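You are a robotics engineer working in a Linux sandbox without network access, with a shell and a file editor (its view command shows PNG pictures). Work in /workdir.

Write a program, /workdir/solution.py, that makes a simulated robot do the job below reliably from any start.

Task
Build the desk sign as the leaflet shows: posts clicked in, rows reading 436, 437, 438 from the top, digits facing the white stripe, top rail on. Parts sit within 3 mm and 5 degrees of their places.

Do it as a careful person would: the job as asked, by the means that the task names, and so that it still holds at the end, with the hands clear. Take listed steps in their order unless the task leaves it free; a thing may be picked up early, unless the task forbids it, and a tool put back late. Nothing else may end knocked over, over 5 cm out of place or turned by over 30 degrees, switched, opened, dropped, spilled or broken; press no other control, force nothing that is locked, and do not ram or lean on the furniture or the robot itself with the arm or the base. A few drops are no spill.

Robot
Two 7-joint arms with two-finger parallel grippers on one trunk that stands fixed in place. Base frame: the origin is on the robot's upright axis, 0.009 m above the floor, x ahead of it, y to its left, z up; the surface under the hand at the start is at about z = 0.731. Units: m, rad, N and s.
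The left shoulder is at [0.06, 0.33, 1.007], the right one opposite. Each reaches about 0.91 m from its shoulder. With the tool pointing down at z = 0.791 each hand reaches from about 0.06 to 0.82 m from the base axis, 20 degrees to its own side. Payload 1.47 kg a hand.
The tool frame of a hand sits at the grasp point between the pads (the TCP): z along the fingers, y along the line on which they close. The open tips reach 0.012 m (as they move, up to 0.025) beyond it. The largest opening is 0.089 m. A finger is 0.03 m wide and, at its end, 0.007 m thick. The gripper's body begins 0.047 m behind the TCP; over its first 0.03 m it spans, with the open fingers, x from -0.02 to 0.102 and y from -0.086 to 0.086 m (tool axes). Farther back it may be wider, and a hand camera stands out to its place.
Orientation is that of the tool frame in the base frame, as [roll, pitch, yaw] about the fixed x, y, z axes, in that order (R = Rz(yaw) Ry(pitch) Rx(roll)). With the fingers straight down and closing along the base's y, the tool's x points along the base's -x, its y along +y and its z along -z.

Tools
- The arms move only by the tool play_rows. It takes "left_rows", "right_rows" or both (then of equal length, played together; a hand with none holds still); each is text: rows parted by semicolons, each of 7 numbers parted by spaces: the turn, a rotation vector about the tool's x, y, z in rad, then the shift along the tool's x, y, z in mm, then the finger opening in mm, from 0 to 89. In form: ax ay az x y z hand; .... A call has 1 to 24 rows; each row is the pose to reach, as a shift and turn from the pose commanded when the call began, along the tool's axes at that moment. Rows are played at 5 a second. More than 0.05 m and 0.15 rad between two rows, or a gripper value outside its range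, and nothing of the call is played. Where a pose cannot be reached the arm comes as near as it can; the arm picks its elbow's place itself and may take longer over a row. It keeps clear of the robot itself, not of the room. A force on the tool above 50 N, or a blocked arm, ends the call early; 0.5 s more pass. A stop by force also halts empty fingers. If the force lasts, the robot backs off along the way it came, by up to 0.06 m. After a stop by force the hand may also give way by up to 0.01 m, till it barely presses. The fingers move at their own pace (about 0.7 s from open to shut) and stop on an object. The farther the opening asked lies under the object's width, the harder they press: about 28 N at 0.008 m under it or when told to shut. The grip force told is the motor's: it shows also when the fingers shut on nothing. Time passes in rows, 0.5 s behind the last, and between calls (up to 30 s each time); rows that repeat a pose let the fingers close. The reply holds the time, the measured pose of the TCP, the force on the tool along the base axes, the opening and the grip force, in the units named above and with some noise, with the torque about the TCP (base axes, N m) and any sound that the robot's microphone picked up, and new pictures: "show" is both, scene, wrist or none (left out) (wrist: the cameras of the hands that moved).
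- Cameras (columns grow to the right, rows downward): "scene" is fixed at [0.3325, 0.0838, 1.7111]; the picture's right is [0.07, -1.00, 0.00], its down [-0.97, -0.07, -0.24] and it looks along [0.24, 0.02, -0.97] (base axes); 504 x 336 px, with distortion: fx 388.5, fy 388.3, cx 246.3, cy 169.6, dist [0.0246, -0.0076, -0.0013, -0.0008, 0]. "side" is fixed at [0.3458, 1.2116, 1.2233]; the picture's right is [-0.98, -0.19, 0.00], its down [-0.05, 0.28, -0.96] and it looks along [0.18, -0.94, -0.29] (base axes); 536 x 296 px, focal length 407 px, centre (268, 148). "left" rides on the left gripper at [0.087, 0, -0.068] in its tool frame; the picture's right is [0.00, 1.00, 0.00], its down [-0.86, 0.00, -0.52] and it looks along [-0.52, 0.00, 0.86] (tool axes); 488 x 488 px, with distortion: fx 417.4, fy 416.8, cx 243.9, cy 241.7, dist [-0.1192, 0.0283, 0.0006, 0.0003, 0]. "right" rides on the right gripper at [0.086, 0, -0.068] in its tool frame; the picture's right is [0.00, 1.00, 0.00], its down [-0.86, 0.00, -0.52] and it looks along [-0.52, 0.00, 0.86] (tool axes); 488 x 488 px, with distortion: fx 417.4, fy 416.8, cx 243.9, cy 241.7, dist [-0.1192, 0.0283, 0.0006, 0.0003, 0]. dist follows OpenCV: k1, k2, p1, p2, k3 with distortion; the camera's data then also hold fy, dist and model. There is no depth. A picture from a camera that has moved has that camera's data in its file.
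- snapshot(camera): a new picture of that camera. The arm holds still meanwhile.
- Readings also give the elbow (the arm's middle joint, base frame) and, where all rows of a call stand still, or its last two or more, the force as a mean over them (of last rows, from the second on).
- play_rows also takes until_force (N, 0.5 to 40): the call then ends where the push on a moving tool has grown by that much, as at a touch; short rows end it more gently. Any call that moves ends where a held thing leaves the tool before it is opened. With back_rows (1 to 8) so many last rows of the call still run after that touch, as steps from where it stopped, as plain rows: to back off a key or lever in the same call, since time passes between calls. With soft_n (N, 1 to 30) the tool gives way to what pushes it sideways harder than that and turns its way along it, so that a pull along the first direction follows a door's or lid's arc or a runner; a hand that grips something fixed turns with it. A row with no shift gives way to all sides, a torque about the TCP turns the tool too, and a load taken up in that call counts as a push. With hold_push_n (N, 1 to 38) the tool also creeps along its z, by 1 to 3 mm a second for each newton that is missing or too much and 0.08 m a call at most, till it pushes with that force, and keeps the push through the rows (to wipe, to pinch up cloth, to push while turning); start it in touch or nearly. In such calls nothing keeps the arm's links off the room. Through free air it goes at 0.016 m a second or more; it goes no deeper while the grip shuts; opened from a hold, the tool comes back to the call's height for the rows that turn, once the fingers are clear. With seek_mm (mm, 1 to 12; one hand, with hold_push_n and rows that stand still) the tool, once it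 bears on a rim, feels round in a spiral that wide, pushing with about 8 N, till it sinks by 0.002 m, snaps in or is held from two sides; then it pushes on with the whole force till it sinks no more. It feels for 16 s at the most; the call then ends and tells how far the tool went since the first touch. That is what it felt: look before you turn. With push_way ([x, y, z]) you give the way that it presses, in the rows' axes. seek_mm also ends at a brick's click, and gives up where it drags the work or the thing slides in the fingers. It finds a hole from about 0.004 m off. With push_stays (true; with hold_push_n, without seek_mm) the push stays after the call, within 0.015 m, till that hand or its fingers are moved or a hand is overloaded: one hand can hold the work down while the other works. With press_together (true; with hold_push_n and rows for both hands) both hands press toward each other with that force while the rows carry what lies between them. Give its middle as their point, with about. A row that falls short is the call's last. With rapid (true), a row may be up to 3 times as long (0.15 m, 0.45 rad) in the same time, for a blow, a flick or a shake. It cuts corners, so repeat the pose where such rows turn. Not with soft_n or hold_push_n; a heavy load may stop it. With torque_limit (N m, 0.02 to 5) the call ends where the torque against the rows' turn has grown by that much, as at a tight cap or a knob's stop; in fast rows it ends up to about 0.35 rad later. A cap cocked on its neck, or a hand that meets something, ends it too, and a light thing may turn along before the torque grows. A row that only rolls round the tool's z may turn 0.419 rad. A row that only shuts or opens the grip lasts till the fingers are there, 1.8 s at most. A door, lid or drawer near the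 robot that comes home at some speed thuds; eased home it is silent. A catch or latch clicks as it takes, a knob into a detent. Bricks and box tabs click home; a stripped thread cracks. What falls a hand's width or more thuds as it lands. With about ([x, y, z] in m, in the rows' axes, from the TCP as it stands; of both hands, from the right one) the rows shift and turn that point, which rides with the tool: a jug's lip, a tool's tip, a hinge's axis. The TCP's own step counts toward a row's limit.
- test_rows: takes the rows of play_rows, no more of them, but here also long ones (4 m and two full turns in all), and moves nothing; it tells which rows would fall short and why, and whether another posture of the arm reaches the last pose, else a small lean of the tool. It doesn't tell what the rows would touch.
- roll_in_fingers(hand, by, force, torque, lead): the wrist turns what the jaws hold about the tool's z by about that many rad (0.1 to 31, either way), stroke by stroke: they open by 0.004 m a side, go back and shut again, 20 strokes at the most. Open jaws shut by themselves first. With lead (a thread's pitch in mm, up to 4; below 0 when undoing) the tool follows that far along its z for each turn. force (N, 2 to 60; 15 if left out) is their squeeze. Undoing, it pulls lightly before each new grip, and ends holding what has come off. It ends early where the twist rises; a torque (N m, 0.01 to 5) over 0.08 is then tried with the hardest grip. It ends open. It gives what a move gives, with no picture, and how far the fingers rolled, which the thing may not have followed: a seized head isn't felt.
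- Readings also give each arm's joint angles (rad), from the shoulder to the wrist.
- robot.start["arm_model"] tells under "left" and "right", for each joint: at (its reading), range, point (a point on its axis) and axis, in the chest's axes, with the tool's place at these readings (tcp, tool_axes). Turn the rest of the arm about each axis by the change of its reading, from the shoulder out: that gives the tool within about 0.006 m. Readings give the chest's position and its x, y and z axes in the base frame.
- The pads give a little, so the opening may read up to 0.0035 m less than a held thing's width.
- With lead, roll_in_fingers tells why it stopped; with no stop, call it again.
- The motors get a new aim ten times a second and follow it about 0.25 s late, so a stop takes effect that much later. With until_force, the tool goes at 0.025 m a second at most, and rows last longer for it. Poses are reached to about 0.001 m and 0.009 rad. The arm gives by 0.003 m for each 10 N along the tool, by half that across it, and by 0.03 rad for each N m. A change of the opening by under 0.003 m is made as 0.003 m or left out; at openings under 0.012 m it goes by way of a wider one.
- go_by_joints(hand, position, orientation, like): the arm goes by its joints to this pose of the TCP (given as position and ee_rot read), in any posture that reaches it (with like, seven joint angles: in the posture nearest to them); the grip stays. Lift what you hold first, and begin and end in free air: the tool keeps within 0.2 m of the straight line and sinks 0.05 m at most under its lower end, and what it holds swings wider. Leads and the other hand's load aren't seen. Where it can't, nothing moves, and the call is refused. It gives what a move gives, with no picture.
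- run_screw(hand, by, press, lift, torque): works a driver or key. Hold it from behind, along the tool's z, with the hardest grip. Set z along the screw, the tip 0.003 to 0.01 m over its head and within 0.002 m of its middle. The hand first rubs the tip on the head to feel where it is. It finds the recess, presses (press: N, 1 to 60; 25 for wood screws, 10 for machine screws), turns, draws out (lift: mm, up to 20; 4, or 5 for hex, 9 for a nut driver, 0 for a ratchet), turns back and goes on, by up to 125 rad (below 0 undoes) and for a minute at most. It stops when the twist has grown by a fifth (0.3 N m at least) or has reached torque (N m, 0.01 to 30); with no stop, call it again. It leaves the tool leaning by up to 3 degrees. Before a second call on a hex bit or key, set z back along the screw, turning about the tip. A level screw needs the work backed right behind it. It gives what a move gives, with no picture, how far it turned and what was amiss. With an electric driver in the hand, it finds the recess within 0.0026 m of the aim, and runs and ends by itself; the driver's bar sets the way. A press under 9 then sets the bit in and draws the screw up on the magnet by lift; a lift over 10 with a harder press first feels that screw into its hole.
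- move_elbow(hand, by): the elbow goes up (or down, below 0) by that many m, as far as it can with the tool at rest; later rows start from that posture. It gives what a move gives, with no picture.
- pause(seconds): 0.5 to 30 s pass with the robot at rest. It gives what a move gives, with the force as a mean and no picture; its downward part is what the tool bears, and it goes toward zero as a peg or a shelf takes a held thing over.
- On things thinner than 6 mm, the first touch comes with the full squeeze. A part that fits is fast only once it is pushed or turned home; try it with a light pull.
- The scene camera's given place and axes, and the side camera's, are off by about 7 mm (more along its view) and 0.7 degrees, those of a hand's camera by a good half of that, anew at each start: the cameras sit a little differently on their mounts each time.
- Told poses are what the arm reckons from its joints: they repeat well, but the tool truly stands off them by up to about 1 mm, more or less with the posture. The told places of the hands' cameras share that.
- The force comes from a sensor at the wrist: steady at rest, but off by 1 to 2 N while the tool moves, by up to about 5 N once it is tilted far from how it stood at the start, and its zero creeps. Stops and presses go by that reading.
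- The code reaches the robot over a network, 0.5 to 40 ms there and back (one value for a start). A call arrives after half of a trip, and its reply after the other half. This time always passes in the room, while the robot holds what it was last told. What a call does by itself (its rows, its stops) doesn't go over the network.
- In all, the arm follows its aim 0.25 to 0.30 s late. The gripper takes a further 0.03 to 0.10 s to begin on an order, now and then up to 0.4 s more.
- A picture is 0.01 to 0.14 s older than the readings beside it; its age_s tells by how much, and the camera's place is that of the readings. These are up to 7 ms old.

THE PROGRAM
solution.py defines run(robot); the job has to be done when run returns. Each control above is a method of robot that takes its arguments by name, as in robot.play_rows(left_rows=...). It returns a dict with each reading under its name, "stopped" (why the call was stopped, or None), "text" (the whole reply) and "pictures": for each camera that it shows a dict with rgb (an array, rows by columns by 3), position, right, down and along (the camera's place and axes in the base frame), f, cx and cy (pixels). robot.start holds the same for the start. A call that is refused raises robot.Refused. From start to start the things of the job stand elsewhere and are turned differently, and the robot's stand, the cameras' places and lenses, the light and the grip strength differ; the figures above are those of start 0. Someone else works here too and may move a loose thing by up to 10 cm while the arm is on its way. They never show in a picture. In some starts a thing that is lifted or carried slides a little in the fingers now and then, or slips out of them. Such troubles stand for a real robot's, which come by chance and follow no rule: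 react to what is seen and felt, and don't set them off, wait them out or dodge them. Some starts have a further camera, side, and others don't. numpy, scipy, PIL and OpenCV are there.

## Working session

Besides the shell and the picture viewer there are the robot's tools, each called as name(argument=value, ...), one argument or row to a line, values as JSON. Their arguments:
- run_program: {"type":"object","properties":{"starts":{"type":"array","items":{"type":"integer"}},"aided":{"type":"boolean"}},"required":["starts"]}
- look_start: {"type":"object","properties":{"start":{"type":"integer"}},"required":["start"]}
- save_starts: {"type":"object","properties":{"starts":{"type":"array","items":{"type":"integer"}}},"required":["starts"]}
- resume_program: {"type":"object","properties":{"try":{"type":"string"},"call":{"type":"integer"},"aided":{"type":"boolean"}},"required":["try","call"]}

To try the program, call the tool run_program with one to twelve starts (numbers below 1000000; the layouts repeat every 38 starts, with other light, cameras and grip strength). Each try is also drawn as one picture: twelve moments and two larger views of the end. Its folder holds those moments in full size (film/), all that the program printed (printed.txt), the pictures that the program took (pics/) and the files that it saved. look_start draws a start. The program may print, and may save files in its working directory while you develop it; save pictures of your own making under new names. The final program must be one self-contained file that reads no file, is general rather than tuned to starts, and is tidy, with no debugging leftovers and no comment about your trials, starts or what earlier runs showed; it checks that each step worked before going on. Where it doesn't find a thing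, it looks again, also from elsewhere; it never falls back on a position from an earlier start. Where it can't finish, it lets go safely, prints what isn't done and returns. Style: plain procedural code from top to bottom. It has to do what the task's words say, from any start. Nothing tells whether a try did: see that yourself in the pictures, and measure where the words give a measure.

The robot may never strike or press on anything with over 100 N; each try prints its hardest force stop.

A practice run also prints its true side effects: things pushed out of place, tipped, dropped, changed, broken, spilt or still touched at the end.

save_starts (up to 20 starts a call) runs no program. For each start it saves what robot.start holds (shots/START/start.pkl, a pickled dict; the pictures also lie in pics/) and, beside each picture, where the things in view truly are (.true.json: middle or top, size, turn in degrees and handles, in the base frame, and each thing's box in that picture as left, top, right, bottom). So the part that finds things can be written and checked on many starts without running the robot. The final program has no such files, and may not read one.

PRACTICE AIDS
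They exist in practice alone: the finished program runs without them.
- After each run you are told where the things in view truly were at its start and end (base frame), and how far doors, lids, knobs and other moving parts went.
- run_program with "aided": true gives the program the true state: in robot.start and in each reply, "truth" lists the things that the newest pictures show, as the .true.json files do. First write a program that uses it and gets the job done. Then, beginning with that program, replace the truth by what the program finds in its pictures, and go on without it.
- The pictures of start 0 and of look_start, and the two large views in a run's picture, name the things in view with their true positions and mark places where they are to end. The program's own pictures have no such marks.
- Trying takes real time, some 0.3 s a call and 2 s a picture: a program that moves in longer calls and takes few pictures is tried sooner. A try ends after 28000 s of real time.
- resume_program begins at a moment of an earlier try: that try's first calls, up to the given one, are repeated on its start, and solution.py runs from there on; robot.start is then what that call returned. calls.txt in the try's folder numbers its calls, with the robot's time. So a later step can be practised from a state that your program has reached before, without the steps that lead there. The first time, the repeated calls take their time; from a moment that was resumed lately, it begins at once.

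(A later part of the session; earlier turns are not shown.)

run_program(
  starts=[38],
  aided=true,
)

```text
start 38: the program ran to its end; ended at 518 s after 276 calls; force stops 0; side effects: sign tile is still touched; picture: runs/014_start38/film.png
truly, at the start (base frame, m): number four tile middle [0.547, 0.296, 0.76], turned -93.0 degrees; number three tile middle [0.619, 0.349, 0.76], turned -93.0 degrees; number eight tile middle [0.528, -0.086, 0.76], turned -93.0 degrees; number four tile middle [0.614, 0.238, 0.76], turned -93.0 degrees; number three tile middle [0.531, -0.031, 0.76], turned -93.0 degrees; number seven tile middle [0.598, -0.09, 0.76], turned -93.0 degrees; number four tile middle [0.595, -0.145, 0.76], turned -93.0 degrees; number three tile middle [0.544, 0.241, 0.76], turned -93.0 degrees; number six tile middle [0.617, 0.293, 0.76], turned -93.0 degrees; sign top rail middle [0.514, 0.089, 0.748], turned 88.0 degrees; grooved post middle [0.688, 0.314, 0.81], turned -93.0 degrees; grooved post middle [0.685, 0.256, 0.81], turned -93.0 degrees; grooved post middle [0.669, -0.059, 0.81], turned -93.0 degrees; grooved post middle [0.667, -0.117, 0.81], turned -93.0 degrees; number five tile middle [0.601, -0.034, 0.76], turned -93.0 degrees; number two tile middle [0.549, 0.352, 0.76], turned -93.0 degrees
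truly, at the end (base frame, m): number four tile middle [0.547, 0.296, 0.76], turned -93.0 degrees; number three tile middle [0.619, 0.349, 0.76], turned -93.0 degrees; number eight tile middle [0.528, -0.086, 0.785], turned -93.0 degrees; number four tile middle [0.662, 0.147, 0.781], turned -94.0 degrees; number three tile middle [0.531, -0.031, 0.76], turned -93.0 degrees; number seven tile middle [0.598, -0.09, 0.76], turned -93.0 degrees; number four tile middle [0.595, -0.145, 0.76], turned -93.0 degrees; number three tile middle [0.66, 0.099, 0.781], turned -93.0 degrees; number six tile middle [0.617, 0.293, 0.76], turned -93.0 degrees; sign top rail middle [0.514, 0.089, 0.748], turned 88.0 degrees; grooved post middle [0.663, 0.171, 0.817], turned -93.0 degrees; grooved post middle [0.661, 0.123, 0.817], turned -93.0 degrees; grooved post middle [0.659, 0.075, 0.817], turned -93.0 degrees; grooved post middle [0.656, 0.027, 0.817], turned -93.0 degrees; number five tile middle [0.601, -0.034, 0.76], turned -93.0 degrees; sign parts board middle [0.603, 0.102, 0.743], turned -93.0 degrees
post 2: no place for the right camera
post 2: no place for the right camera
the 3 of 438: no place for the right camera
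the 8 of 438: no free way for the left hand
the 8 of 438: no free way for the left hand
the 8 of 438: no free way for the left hand
the 8 of 438: no free way for the left hand
the 8 of 438: no free way for the left hand
the 8 of 438: no free way for the left hand
the 8 of 438: no free way for the left hand
the 8 of 438: no free way for the left hand
the 8 of 438: no free way for the left hand
Not finished: the 8 of 438 is not in.
Traceback (most recent call last):
  File "solution.py", line 1673, in run
    try: _run(robot)
         ~~~~^^^^^^^
  File "solution.py", line 1584, in run
    park(hand)
    ~~~~^^^^^^
  File "solution.py", line 332, in park
    travel(hand, parking(hand))
    ~~~~~~^^^^^^^^^^^^^^^^^^^^^
  File "solution.py", line 305, in travel
    raise Trouble("no free way for the %s hand" % hand)
<run_path>.Trouble: no free way for the left hand
t 517.5 calls 276
```

```bash
cd /workdir && grep -v "    step" runs/014_start38/log.txt | cut -c1-260 | sed -n '7,140p'
```

```text
 143.5 c58  <survey d001 board [659.8  99.  761.6] scale 0.957 mounts [array([ 1.4,  0.9,  0.5,  0.9, -0.4, -2.7]), array([ 0.9,  4.9, -3.7, -0.2,  0.4, -4.7])] digits ['2', '4', '3', '3', '8', '3', '6', '4', '5', '7', '4'] leaflet [array([130.7,  64.9, -29.7,
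 143.5 c58  >find rail
 143.5 c58   >search d002
 143.5 c58   <search [(90, 0.99, array([-146.,  -17.,  -13.,   -0.,    0., -179.])), (90, 0.99, array([-146.,  -17.,  -13.,   -1.,    0., -179.])), (90, 0.99, array([-146.,  -17.,  -13.,   -2.,    0., -179.]))] cpu 4.3
 163.6 c64   >search d003
 163.6 c64   <search [(112, 0.96, array([-145.,  -17.,  -14.,   -1.,    0., -179.])), (111, 0.96, array([-145.,  -17.,  -14.,   -1.,    0., -179.])), (19, 0.49, array([-144.,  -18.,   -9.,  -92.,   -1., -154.]))] cpu 1.3
 163.6 c64  <find [-145.3  -17.1  -13.7   -0.7    0.  -179. ] known False est-true [-0.5  0.3 -0.1] tilt 0 cpu 6.2
 163.6 c64  <rank_grasps [(1.8, 'left', array([ 0.,  0., 23.]), [0.0, -0.0, -1.0], [0.0, 1.0, -0.0])] cpu 0.9
 163.6 c64  >install ==== post 2
 163.6 c64   <rank_grasps [(1.2, 'left', array([  0.,   0., 107.]), [0.0, -0.0, -1.0], [0.0, 1.0, -0.0])] cpu 0.4
 171.4 c68   >close_in left look [92.4] [ 17.5 157.5  -7.3   0.    0.1  -0.2] est-true [-0.3 -0.3 -0.7] tilt 0
 176.2 c70    <slide_to True left [-0.1  0.1  0.3 -1.1 -0.4 -0.4] F [ 0.2 -0.8  0.2] cpu 0.0
 177.1 c71   <close_in width 15.3 of 15.3 cpu 0.0
 179.8 c73   step left [ 17.5 157.2 144.9] [ 0.4 -0.4 -0.2]
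 193.6 c80   <measure d004 moved [ 0.1  0.  -0.7  0.1 -0.1 -0.3] at [ 0.3 24.8 42.4 -0.2  0.3  0.3] fits [(126, 0.94, 0.97), (-11, 0.3, 0.95), (35, 0.47, 0.97)] est-true [ 0.4 -0.  -0. ] tilt 0 cpu 0.6
 196.2 c83   <measure d005 moved [ 0.   0.3 -0.   0.  -0.1 -0.2] at [ 0.7 23.2 17.4 -0.3 -0.2  0.4] fits [(125, 0.93, 0.97), (-8, 0.33, 0.94), (23, 0.46, 0.96)] est-true [ 0.3 -0.4  0. ] tilt 0 cpu 0.6
 199.5 c84   <slide_to True left [-0.6  0.1 -3.4 -4.1 -1.8  9. ] F [-0.9 -1.3  5.1] cpu 0.0
 204.0 c88   <seen_in_place d006 True [ 0.3 23.9  0.3 -0.   0.   0.3] [96.] est-true [ 0.1 -0.  -1.1] tilt 0 cpu 0.4
 204.0 c88   >press 
 209.6 c91     reply ['stopped in row 12 (left hand): the force on the tool changed by as much as was asked; the commanded pose now l'] [-0.3 -0.4  1.1] [-0.2  0.2 -0.5]
 209.6 c91    <slide_to False left [-0.5 -0.3 -4.1  3.1 -1.6 -0.2] F [-0.3 -0.4  1.1] cpu 0.0
 215.7 c99    reply ['heard: snap'] [-3.3 -0.3 30.7] [-0.1  0.2 -0.4]
 217.7 c100   <press left clicked True cpu 0.1
 217.7 c102   <seen_in_place d007 True [ 0.1 23.8 -0.7 -0.   0.1  0.6] [95.2] est-true [ 0.  -0.1 -1.1] tilt 0 cpu 0.4
 217.7 c102  <install est-true [-0.2 -0.  -0.4] tilt 0 cpu 5.9
 217.7 c102  >install ==== post 1
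 217.7 c102   <rank_grasps [(1.2, 'left', array([  0.,   0., 107.]), [0.0, -0.0, -1.0], [0.0, 1.0, -0.0])] cpu 0.4
 229.7 c107   step left [  2.5  23.7 241. ] [ 0.3 -0.4  0.3]
 232.8 c110   >close_in left look [92.3] [ 17.1 215.1  -7.4  -0.    0.1  -0. ] est-true [-0.7 -0.9 -0.8] tilt 0
 237.6 c112    <slide_to True left [-0.1 -0.3  0.5 -0.2  4.7  6.2] F [ 0.  -0.5  0.3] cpu 0.0
 238.6 c113   <close_in width 15.3 of 15.3 cpu 0.0
 248.1 c119   <measure d008 moved [ 0.3  0.  -0.9 -0.1 -0.1 -0.1] at [ 0.6 71.5 41.9 -0.2 -0.1  0.3] fits [(131, 0.82, 0.94), (22, 0.43, 0.94), (10, 0.39, 0.94)] est-true [-0.2 -0.4  0.5] tilt 0 cpu 0.6
 250.8 c122   <measure d009 moved [ 0.2  0.1  0.  -0.   0.  -0.2] at [-0.7 71.7 16.8 -0.2  0.   0.5] fits [(129, 0.82, 0.93), (19, 0.41, 0.92), (128, 0.81, 0.93)] est-true [-0.5 -0.1  0.4] tilt 0 cpu 0.6
 254.1 c123   <slide_to True left [-0.8 -0.2 -3.5  0.   0.   0. ] F [-0.6  0.1  3.3] cpu 0.0
 258.0 c127   <seen_in_place d010 True [ 0.6 71.8  1.1 -0.1 -0.   1. ] [80.6] est-true [-0.2 -0.1 -0.3] tilt 0 cpu 0.4
 258.0 c127   >press 
 263.4 c130     reply ['stopped in row 12 (left hand): the force on the tool changed by as much as was asked; the commanded pose now l'] [-0.2 -0.5  0.9] [-0.1  0.2 -0.3]
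 263.4 c130    <slide_to False left [-0.4 -0.1 -4.1  2.2  1.6 -4.7] F [-0.2 -0.5  0.9] cpu 0.0
 268.8 c137    reply ['heard: snap'] [-1.5  0.1 24.6] [-0.2  0.2 -0.4]
 270.7 c138   <press left clicked True cpu 0.1
 270.7 c140   <seen_in_place d011 True [ 0.5 71.9 -0.1 -0.1 -0.   1.2] [80.3] est-true [ 0.6 -0.1 -0.4] tilt 0 cpu 0.4
 270.7 c140  <install est-true [ 0.2 -0.2 -0.4] tilt 0 cpu 3.7
 270.7 c140  >install ==== post 3
 270.7 c140   <rank_grasps [(1.6, 'left', array([ -4.,   0., 120.]), [0.26, 0.0, -0.97], [0.97, 0.0, 0.26])] cpu 0.3
 282.5 c146   >close_in left look [87.4] [  17.1 -158.4   -7.4   -0.    -0.1   -0.4] est-true [-0.  -0.9 -0.8] tilt 0
 287.3 c148    <slide_to True left [-0.3 -0.4 -0.4  1.3 -0.9  1.2] F [ 0.3 -0.2  0.9] cpu 0.0
 288.5 c149   <close_in width 13.6 of 13.4 cpu 0.0
 291.2 c151   step left [  13.2 -157.6  157.7] [ 0.2 -0.7  0.3]
 304.1 c157   <measure d012 moved [ 0.3  0.1 -0.3 -0.  -0.  -0. ] at [  0.3 -24.1  41.6  -0.2  -0.2   0.1] fits [(99, 0.85, 0.88), (99, 0.85, 0.88)] est-true [-0.4  0.1  0.2] tilt 0 cpu 0.6
 306.8 c160   <measure d013 moved [ 0.4 -0.2 -0.3 -0.  -0.1  0.1] at [  0.1 -24.3  17.5  -0.2  -0.1   0. ] fits [(89, 0.81, 0.89), (89, 0.81, 0.89)] est-true [ 0.4 -0.1  0.1] tilt 0 cpu 0.6
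 310.0 c161   <slide_to True left [-0.9  0.3 -3.4 -0.  -1.   2. ] F [-1.   0.2  4.7] cpu 0.0
 314.4 c165   <seen_in_place d014 True [  0.4 -24.1   1.2  -0.   -0.    0.4] [90.6] est-true [-0.1 -0.1 -0.2] tilt 0 cpu 0.4
 314.4 c165   >press 
 320.4 c168     reply ['stopped in row 12 (left hand): the force on the tool changed by as much as was asked; the commanded pose now l'] [ 0.4 -0.2  1.5] [ 0.1  0.  -0.4]
 320.4 c168    <slide_to False left [-0.6  0.4 -4.2 -3.3  4.3  1.2] F [ 0.4 -0.2  1.5] cpu 0.0
 326.5 c176    reply ['heard: snap'] [-2.7  0.1 26.7] [ 0.  -0.2 -0.4]
 328.6 c177   <press left clicked True cpu 0.1
 328.6 c179   <seen_in_place d015 True [  0.1 -24.3  -0.1  -0.1   0.    2.6] [85.9] est-true [-0.5 -0.2 -0.5] tilt 0 cpu 0.4
 328.6 c179  <install est-true [-0.5  0.1 -0.4] tilt 0 cpu 3.4
 328.6 c179  >install ==== post 4
 328.6 c179   <rank_grasps [(1.4, 'right', array([  0.,  -4., 101.]), [0.0, 0.26, -0.97], [0.0, 0.97, 0.26])] cpu 0.4
 343.7 c184   >close_in right look [90.6] [  17.4 -215.2   -7.2   -0.1    0.1   -0.4] est-true [-0.4  0.3 -0.6] tilt 0
 348.3 c186    <slide_to True left [ 0.7  0.2 -0.   5.5 -2.3  3. ] F [ 0.1  0.1 -0.3] cpu 0.0
 349.2 c187   <close_in width 15.3 of 15.3 cpu 0.0
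 357.8 c193   <measure d016 moved [-0.4  0.2 -0.4 -0.  -0.1  0. ] at [  1.  -72.   42.4   0.2  -0.4  -0.3] fits [(156, 0.94, 0.89), (91, 0.69, 0.89)] est-true [ 0.2 -0.2  0. ] tilt 0 cpu 0.6
 360.5 c196   <measure d017 moved [ 0.4  0.1 -0.2  0.1  0.1 -0.2] at [ -0.4 -72.1  17.4   0.2   0.2   0.4] fits [(148, 0.91, 0.89), (131, 0.84, 0.89)] est-true [ 0.2 -0.  -0. ] tilt 0 cpu 0.7
 363.8 c197   <slide_to True left [-0.3 -0.6 -3.2  0.   0.   0. ] F [-0.8 -1.1  3.8] cpu 0.0
 368.4 c201   <seen_in_place d018 True [ -0.1 -71.7  -1.2   0.   -0.   -0.6] [90.] est-true [ 0.4 -0.5 -2.6] tilt 0 cpu 0.4
 368.4 c201   >press 
 381.0 c206     reply ['stopped in row 11 (left hand): the force on the tool changed by as much as was asked; the commanded pose now l'] [ 0.3 -0.3  1.3] [-0.1  0.1  0. ]
 381.0 c206    <slide_to False left [-0.  -0.8 -4.3 -0.1  1.8 -1.4] F [ 0.3 -0.3  1.3] cpu 0.0
 387.2 c214    reply ['heard: snap'] [-2.8  0.6 26.4] [0.  0.  0.1]
 389.1 c215   <press left clicked True cpu 0.1
 389.1 c217   <seen_in_place d019 True [  0.3 -71.9  -1.9  -0.1   0.3   0.8] [90.8] est-true [ 1.   0.5 -2.3] tilt 0 cpu 0.4
 389.1 c217  <install est-true [ 0.5  0.4 -0.4] tilt 0 cpu 3.8
 389.1 c217  >install ==== the 4 of 438
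 389.1 c217   <rank_grasps [(1.7, 'left', array([ 0.,  0., 27.]), [0.0, -0.0, -1.0], [0.0, 1.0, -0.0])] cpu 0.3
 402.8 c222   >close_in left look [89.9] [-52.6 135.9  -1.8   0.2  -0.5  -0.3] est-true [-0.  -0.6 -0.2] tilt 0
 407.4 c224    <slide_to True left [ 0.1 -0.5 -0.5  8.1  1.3 -2.8] F [ 0.2 -0.2  0.7] cpu 0.0
 408.4 c225   <close_in width 5.4 of 5.7 cpu 0.0
 419.0 c231   <measure d020 moved [ 0.4  0.2 -0.4  0.   0.1 -0. ] at [ -0.6  47.4 170.9   0.1   0.   -0.2] fits [(44, 0.8, 0.9), (21, 0.57, 0.9)] est-true [-0.   0.3  0.5] tilt 0 cpu 0.6
 421.8 c234   <measure d021 moved [-0.  -0.1 -0.5 -0.  -0.4 -0.1] at [  0.3  47.8 146.5  -0.4   0.1   0.4] fits [(45, 0.82, 0.9), (22, 0.57, 0.9)] est-true [-0.4 -0.2  0.1] tilt 0 cpu 0.6
 427.1 c235   <slide_to True left [-0.2 -0.3 -0.6  0.   0.   0. ] F [ 0.  -0.2  0.8] cpu 0.0
 428.0 c236   reply ['heard: thud'] [-0.1 -0.2  0.9] [-0.1  0.1 -0.4]
 431.0 c239   <seen_in_place d022 True [ 0.  47.9 19.1  0.   0.   0. ] False est-true [ 0.3 -0.1 -0.3] tilt 0 cpu 0.4
 431.0 c239  <install est-true [ 0.3 -0.1 -0.3] tilt 0 cpu 2.8
 431.0 c239  >install ==== the 3 of 438
 431.0 c239   <rank_grasps [(1.7, 'left', array([ 0.,  0., 27.]), [0.0, -0.0, -1.0], [0.0, 1.0, -0.0])] cpu 0.3
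 445.2 c245   >close_in left look [87.9] [-122.8  136.    -2.    -0.1    0.1    0.3] est-true [-0.  -0.  -0.3] tilt 0
 450.1 c247    <slide_to True left [-0.3  0.   0.4  5.9  0.3 -4.7] F [ 0.4 -0.1  0.6] cpu 0.0
 451.1 c248   <close_in width 5.4 of 5.7 cpu 0.0
 477.5 c257   <measure d023 moved [ 0.2  0.3 -0.8 -0.1 -0.3 -0.4] at [ -0.2   0.2 171.6  -0.4  -0.5   0.4] fits [(55, 0.95, 0.89), (21, 0.58, 0.89), (3, 0.38, 0.89)] est-true [-0.3  0.2  0.2] tilt 0 cpu 0.8
 480.3 c260   <measure d024 moved [ 0.3 -0.2 -0.   0.1  0.1  0.1] at [  0.1  -0.8 146.8  -0.3   0.   -0.2] fits [(53, 0.88, 0.89), (16, 0.51, 0.89), (17, 0.55, 0.89)] est-true [0.1 0.3 0.4] tilt 0 cpu 0.8
 485.7 c261   <slide_to True left [ 0.  -0.3  0.2 -9.   0.5  1. ] F [ 0.  -0.3  0.8] cpu 0.0
 489.7 c265   <seen_in_place d025 True [ 0.   0.  19.1  0.   0.  -0. ] False est-true [ 0.   0.2 -0.3] tilt 0 cpu 0.5
 489.7 c265  <install est-true [ 0.   0.2 -0.3] tilt 0 cpu 4.8
 489.7 c265  >install ==== the 8 of 438
 489.7 c265   <rank_grasps [(1.8, 'left', array([ 0.,  0., 27.]), [0.0, -0.0, -1.0], [0.0, 1.0, -0.0])] cpu 0.3
 510.2 c272   >close_in left look [86.3] [-123.  -191.5   -1.9    0.6   -0.8   -0.6] est-true [-0.1 -0.2 -0.3] tilt 0
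 514.8 c274    <slide_to True left [ 0.1 -0.2 -0.5  3.3 -3.9 -0.5] F [0.1 0.  0.7] cpu 0.0
 515.8 c275   <close_in width 5.4 of 5.7 cpu 0.0
 517.5 c276   !install the 8 of 438 is not in
Traceback (most recent call last):
  File "solution.py", line 1673, in run
    try: _run(robot)
         ~~~~^^^^^^^
  File "solution.py", line 1584, in run
    park(hand)
    ~~~~^^^^^^
  File "solution.py", line 332, in park
    travel(hand, parking(hand))
    ~~~~~~^^^^^^^^^^^^^^^^^^^^^
  File "solution.py", line 305, in travel
    raise Trouble("no free way for the %s hand" % hand)
<run_path>.Trouble: no free way for the left hand
 517.5 c276  end
```

```bash
cd /workdir && ls && wc -l src/*.py && cat src/a_head.py src/b_robot.py
```

```text
base1.py
build.sh
dev.py
ed.py
exp_survey.py
kin0.py
lib0.py
pics
reach0.py
runs
shots
show.py
show2.py
solution.py
src
start0
t1.py
t2.py
t3.py
t4.py
t5.py
t6.py
t7.py
t8.py
t9.py
v
z_dev.py
  113 src/a_head.py
  223 src/b_robot.py
  120 src/c_kit.py
   69 src/d_cam.py
  110 src/e_fit.py
  196 src/f_search.py
   70 src/g_find.py
   52 src/h_read.py
  133 src/i_plan.py
  213 src/j_look.py
  232 src/k_work.py
   53 src/l_main.py
 1584 total
"""Builds the desk sign: four posts, three rows of digit tiles, the top rail."""
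import itertools
from types import SimpleNamespace

import cv2
import numpy as np
from scipy.spatial.transform import Rotation

MM = 0.001
HANDS = ("left", "right")
SIDE = {"left": 1, "right": -1}
OTHER = {"left": "right", "right": "left"}
X, Y, Z = np.eye(3)

# All that is known at the moment: the robot, its readings, the kit and the parts.
now = SimpleNamespace()


class Trouble(Exception):
    """A step did not work out; the caller looks again and has another go."""


# ---------------------------------------------------------------- geometry

def frame(position=(0, 0, 0), rotation=np.eye(3)):
    """4 x 4 poses from positions and rotation matrices (single or stacked)."""
    position, rotation = np.asarray(position, float), np.asarray(rotation, float)
    pose = np.zeros(np.broadcast_shapes(position.shape[:-1], rotation.shape[:-2]) + (4, 4))
    pose[..., :3, :3], pose[..., :3, 3], pose[..., 3, 3] = rotation, position, 1
    return pose


def spin(vector):
    """Rotation matrices from rotation vectors."""
    vector = np.asarray(vector, float)
    return Rotation.from_rotvec(vector.reshape(-1, 3)).as_matrix().reshape(vector.shape + (3,))


def turn(axis, degrees):
    return frame(rotation=spin(np.multiply.outer(np.radians(degrees), axis)))


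def apply(pose, points):
    return points @ np.swapaxes(pose[..., :3, :3], -1, -2) + (pose[..., None, :3, 3] if pose.ndim > 2 else pose[:3, 3])


def nudged(pose, twist):
    """The pose shifted by twist[:3] and turned about its origin by twist[3:], in base axes."""
    return frame(pose[..., :3, 3] + twist[..., :3], spin(twist[..., 3:]) @ pose[..., :3, :3])


def difference(pose, reference):
    """The twist that nudges the reference onto the pose."""
    relative = pose[..., :3, :3] @ np.swapaxes(reference[..., :3, :3], -1, -2)
    angles = Rotation.from_matrix(relative.reshape(-1, 3, 3)).as_rotvec().reshape(relative.shape[:-1])
    return np.concatenate([pose[..., :3, 3] - reference[..., :3, 3], angles], -1)


def raised(pose, height):
    return frame(np.multiply.outer(height, Z)) @ pose


def length(vectors):
    return np.linalg.norm(vectors, axis=-1)


def unit(vectors):
    return vectors / np.maximum(length(vectors), 1e-12)[..., None]


def blocks(spans, scale=1.0):
    """Boxes as (poses, half sizes) from rows of x0, x1, y0, y1, z0, z1 in mm."""
    spans = np.reshape(spans, (-1, 3, 2)) * MM * scale
    return frame(spans.mean(2)), np.abs(spans[..., 1] - spans[..., 0]) / 2


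def placed(pose, boxes):
    return pose[..., None, :, :] @ boxes[0], boxes[1]


def joined(groups):
    return np.concatenate([g[0] for g in groups], -3), np.concatenate([g[1] for g in groups])


def clearance(boxes, obstacles, far=0.04):
    """Least gap between each stacked set of boxes and the obstacles; below 0 they overlap."""
    (poses, halves), (fixed, sizes) = boxes, obstacles
    poses = poses.reshape(-1, len(halves), 4, 4)
    gaps = np.full(len(poses), far)
    extent = np.einsum("nbij,bj->nbi", np.abs(poses[..., :3, :3]), halves)
    for pose, size in zip(fixed, sizes):
        apart = np.abs(poses[..., :3, 3] - pose[:3, 3]) - extent - np.abs(pose[:3, :3]) @ size
        n, b = np.nonzero(apart.max(-1) < gaps.clip(0)[:, None])
        if len(n):
            local = np.linalg.inv(pose) @ poses[n, b]
            own = np.swapaxes(local[:, :3, :3], 1, 2)
            crossed = unit(np.cross(own[:, :, None], np.eye(3)).reshape(-1, 9, 3) + 1e-9)
            axes = np.concatenate([own, np.broadcast_to(np.eye(3), own.shape), crossed], 1)
            reach = np.abs(axes) @ size + (np.abs(axes @ local[:, :3, :3]) * halves[b, None]).sum(-1)
            np.minimum.at(gaps, n, (np.abs(axes @ local[:, :3, 3:])[..., 0] - reach).max(1))
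    return gaps


def hidden(eye, points, boxes, slack=0.0):
    """Which points have a box between them and the eye (a box around the eye does not count)."""
    inverse = np.linalg.inv(boxes[0])
    origin, halves = apply(inverse, eye[None]), (boxes[1][:, None] + slack).clip(0)
    rays = apply(inverse, points) - origin + 1e-12
    low, high = (-halves - origin) / rays, (halves - origin) / rays
    enter, leave = np.minimum(low, high).max(-1), np.maximum(low, high).min(-1)
    return ((enter < leave) & (enter < 1) & (enter > 0)).any(0)


# ---------------------------------------------------------------- the arms

REST = np.array([0.5, -0.3, -0.5, 1.7, -0.2, 1.5, -1.2])    # elbow up and a little outward
OPEN = 0.088


def tool(hand):
    angles = Rotation.from_euler("xyz", now.readings[hand + "_ee_rot"])
    return frame(now.readings[hand + "_position"], angles.as_matrix())


def joints(hand):
    return np.array(now.readings[hand + "_joint angles"])


def force(hand):
    return np.array(now.readings[hand + "_contact_force"])


def opening(hand):
    return float(np.clip(now.readings[hand + "_gripper_width"], 0, OPEN))


def tip_depth(gap):
    """How far the finger tips reach beyond the TCP at an opening."""
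    return np.sqrt(0.055 ** 2 - (gap / 2 - 0.009) ** 2) - 0.030


def hand_boxes(gap):
    """The gripper with its camera and wrist, in the tool frame."""
    inner, tip = gap / 2 / MM, tip_depth(gap) / MM
    fingers = [(-x, x, s * (inner + y0), s * (inner + y1), tip - z1, tip - z0)
               for x, y0, y1, z0, z1 in ((15, 0, 6, 0, 38), (8, 6, 13, 6, 40), (16, 3, 20, 38, 55), (16, 3, 41, 51, 100))
               for s in (1, -1)]
    return blocks(fingers + [(-24, 24, -54, 54, -75, -47), (-38, 38, -54, 54, -150, -70), (67, 107, -17, 17, -88, -46),
                             (-57, 80, -22, 22, -122, -76), (-46, 46, -46, 46, -295, -150)])


def chain(hand, angles):
    """Tool poses, joint points and joint axes for stacked joint angles."""
    model = now.robot.start["arm_model"][hand]
    pose = frame(np.tile(now.readings["chest position"], (len(angles), 1)), np.transpose(now.readings["chest axes"]))
    points, axes = [], []
    for k, (point, axis) in enumerate(zip(np.array(model["point"]), unit(np.array(model["axis"])))):
        points.append(pose[:, :3, :3] @ point + pose[:, :3, 3])
        axes.append(pose[:, :3, :3] @ axis)
        rotation = spin(np.outer(angles[:, k] - model["at"][k], axis))
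        pose = pose @ frame(point - rotation @ point, rotation)
    return pose @ frame(model["tcp"], np.transpose(model["tool_axes"])), np.stack(points, 1), np.stack(axes, 1)


def link_boxes(hand, angles):
    """Upper arm and forearm as boxes in the base frame."""
    points = chain(hand, angles)[1]
    start, end = points[:, [0, 3]], points[:, [3, 5]]
    along = unit(end - start)
    across = unit(np.cross(along, Y + 1e-3))
    halves = np.c_[length(end - start)[0] / 2 + 0.05, np.full((2, 2), 0.055)]
    return frame((start + end) / 2, np.stack([along, across, np.cross(along, across)], -1)), halves


def arm_boxes(hand):
    links = link_boxes(hand, joints(hand)[None])
    return joined([placed(tool(hand), hand_boxes(opening(hand))), (links[0][0], links[1])])


def postures(hand, poses, seeds=None):
    """Joint angles for stacked tool poses, and the room (rad) they leave to the joints' limits."""
    limits = np.array(now.robot.start["arm_model"][hand]["range"])
    limits[3, 0] = 0.5                                           # the arm is straight here
    angles = np.tile(REST, (len(poses), 1)) if seeds is None else np.array(seeds)
    for step in range(22):
        reached, points, axes = chain(hand, angles)
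        if step == 0 and seeds is None:
            swing = np.einsum("nij,nik->njk", reached[:, :3, :3], poses[:, :3, :3])
            roll = np.arctan2(swing[:, 1, 0] - swing[:, 0, 1], swing[:, 0, 0] + swing[:, 1, 1])
            angles[:, 6] += roll * np.sum(axes[:, 6] * reached[:, :3, 2], -1)
            continue
        angles[:, 6] = (angles[:, 6] + np.pi) % (2 * np.pi) - np.pi if seeds is None else angles[:, 6]
        error = difference(poses, reached) * [1, 1, 1, 0.3, 0.3, 0.3]
        jacobian = np.concatenate([np.cross(axes, reached[:, None, :3, 3] - points), 0.3 * axes], -1)
        pull = (REST - angles) * [0.1, 0, 0.4, 0, 0.1, 0, 0] * (step < 16)
        normal = np.swapaxes(jacobian, 1, 2) @ jacobian + 2e-4 * np.eye(6)
        change = pull + (jacobian @ np.linalg.solve(normal, (error - (pull[:, None] @ jacobian)[:, 0])[..., None]))[..., 0]
        angles += change / np.maximum(1, np.abs(change).max(1, keepdims=True) / 0.5)
        angles[:, :6] = angles[:, :6].clip(*limits[:6].T)
    room = np.minimum(angles - limits[:, 0], limits[:, 1] - angles).min(1)
    return angles, np.where(length(error) < 0.002, room, -1.0)


def note(reply):
    """Keeps the readings of a reply and any click in it, and watches over the part that is held."""
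    now.readings, part = reply, now.held
    now.clicked |= any(word in line for line in reply["text"].splitlines() if "heard" in line for word in ("snap", "click"))
    if part is not None:
        part.pose = tool(part.hand) @ part.in_hand
        if opening(part.hand) < part.gripped - 0.003:
            now.held = None
            lose(part, "it slipped out of the fingers")
    return reply


def lose(part, why):
    """Marks a part as one that has to be looked for."""
    part.last, part.pose, part.strayed = apply(part.pose, part.shape.middle), None, True
    raise Trouble(why)


def play(hand, steps, gap=None, **options):
    """Plays poses given in the tool frame as it stands; tells whether the call ran to its end."""
    now.gap[hand] = now.gap[hand] if gap is None else gap
    rows = [[*twist[3:], *twist[:3] / MM, now.gap[hand] / MM] for twist in difference(steps, np.eye(4))]
    text = "; ".join(" ".join("%.4f" % value for value in row) for row in rows)
    try:
        reply = note(now.robot.play_rows(**{hand + "_rows": text}, **options))
    except now.robot.Refused as refusal:
        raise Trouble("move refused: %s" % refusal)
    return not reply["stopped"]


def grip(hand, gap):
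    play(hand, np.eye(4)[None], gap)


def line(start, end, count):
    return nudged(start, np.outer(np.arange(1, count + 1) / count, difference(end, start)))


def follow(hand, path, **options):
    """Plays a list of base-frame poses, in as many calls as that takes; it ends where the hand is stopped or falls short."""
    for chunk in np.array_split(path, -(-len(path) // 24)):
        if not play(hand, np.linalg.inv(tool(hand)) @ chunk, **options) or length(difference(chunk[-1], tool(hand))[3:]) > 0.1:
            return False
    return True


def row_count(start, end, stride):
    twist = difference(end, start)
    return int(max(length(twist[:3]) / stride, length(twist[3:]) / 0.12)) + 1


def move(hand, goal, stride=0.02, **options):
    """Straight to the goal in rows of the given length."""
    return follow(hand, line(tool(hand), goal, row_count(tool(hand), goal, stride)), **options)


def free_hands():
    return [hand for hand in HANDS if now.held is None or now.held.hand != hand]


def carried_boxes(hand):
    """The hand and what it holds, in the tool frame."""
    boxes = hand_boxes(max(opening(hand), now.gap[hand]))
    if hand not in free_hands():
        boxes = joined([boxes, placed(now.held.in_hand, now.held.shape.boxes)])
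    return boxes


def route(hand, goal, posture):
    """Legs of a free path to the goal: up, across with the wrist turning the way its joints do, and down."""
    start, boxes = tool(hand), carried_boxes(hand)
    obstacles = joined([scene_boxes(now.held), arm_boxes(OTHER[hand])])
    margin = min(0.012, clearance(placed(np.array([start, goal]), boxes), obstacles).min() - 0.002)
    count = max(row_count(start, goal, 0.035), int(np.abs(posture - joints(hand)).max() / 0.11) + 1)
    share = np.linspace(0, 1, count + 1)[:, None]
    seeds = joints(hand) + share * (posture - joints(hand))
    middle = chain(hand, seeds)[0][:, :3, :3]
    middle[0], middle[-1] = start[:3, :3], goal[:3, :3]
    low = min(start[2, 3], goal[2, 3]) + 0.08 * (hand in free_hands() and length(start[:2, 3] - goal[:2, 3]) > 0.15)
    for rise, back in itertools.product((0, 0.02, 0.05, 0.08, 0.12, 0.16, 0.2, 0.25, 0.3), (0, 0.06, 0.14)):
        first, last = (raised(pose, max(0, low + rise - pose[2, 3])) for pose in (start, goal))
        bow = back * np.minimum(1, 4 * np.minimum(share, 1 - share)) * X
        across = frame(first[:3, 3] + share * (last - first)[:3, 3] - bow, middle)
        corners = [start, *across, goal]
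        dense = np.concatenate([line(a, b, row_count(a, b, 0.012)) for a, b in zip(corners, corners[1:])])
        gaps = clearance(placed(dense, boxes), obstacles)
        near_end = np.minimum(length(dense[:, :3, 3] - start[:3, 3]), length(dense[:, :3, 3] - goal[:3, 3]))
        if (gaps < np.minimum(0.015, margin + 0.2 * near_end)).any():
            continue
        angles, room = postures(hand, across, seeds)
        if room.min() > 0 and clearance(link_boxes(hand, angles), obstacles).min() > 0:
            legs = [[start, first], list(across), [last, goal]]
            return [np.concatenate([line(a, b, row_count(a, b, 0.04)) for a, b in zip(leg, leg[1:])])
                    for leg in legs if np.abs(leg[0] - leg[-1]).max() > 1e-4 or len(leg) > 2]
    return None


def travel(hand, goal, posture=None):
    """Takes the hand to the goal through free air."""
    legs = route(hand, goal, postures(hand, goal[None])[0][0] if posture is None else posture)
    if legs is None:
        raise Trouble("no free way for the %s hand" % hand)
    for leg in legs:
        if not follow(hand, leg):
            raise Trouble("the %s hand was stopped on its way" % hand)
    miss = difference(goal, tool(hand))
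    if length(miss[:3]) > 0.01 or length(miss[3:]) > 0.06:
        raise Trouble("the %s hand fell short" % hand)


def parking(hand):
    return frame([0.30, 0.42 * SIDE[hand], now.table + 0.36]) @ turn(Z, 60 * SIDE[hand]) @ turn(Y, 180)


def go_home(hand):
    """By the joints to the parking place, which also unwinds the arm."""
    goal = parking(hand)
    angles = Rotation.from_matrix(goal[:3, :3]).as_euler("xyz")
    try:
        note(now.robot.go_by_joints(hand=hand, position=goal[:3, 3].tolist(), orientation=angles.tolist(),
                                    like=postures(hand, goal[None])[0][0].tolist()))
    except now.robot.Refused:
        return False
    return True


def park(hand):
    if length(difference(parking(hand), tool(hand))) > 0.05:
        travel(hand, parking(hand))
    if np.abs(joints(hand) - postures(hand, parking(hand)[None])[0][0]).max() > 0.5:
        go_home(hand)
```

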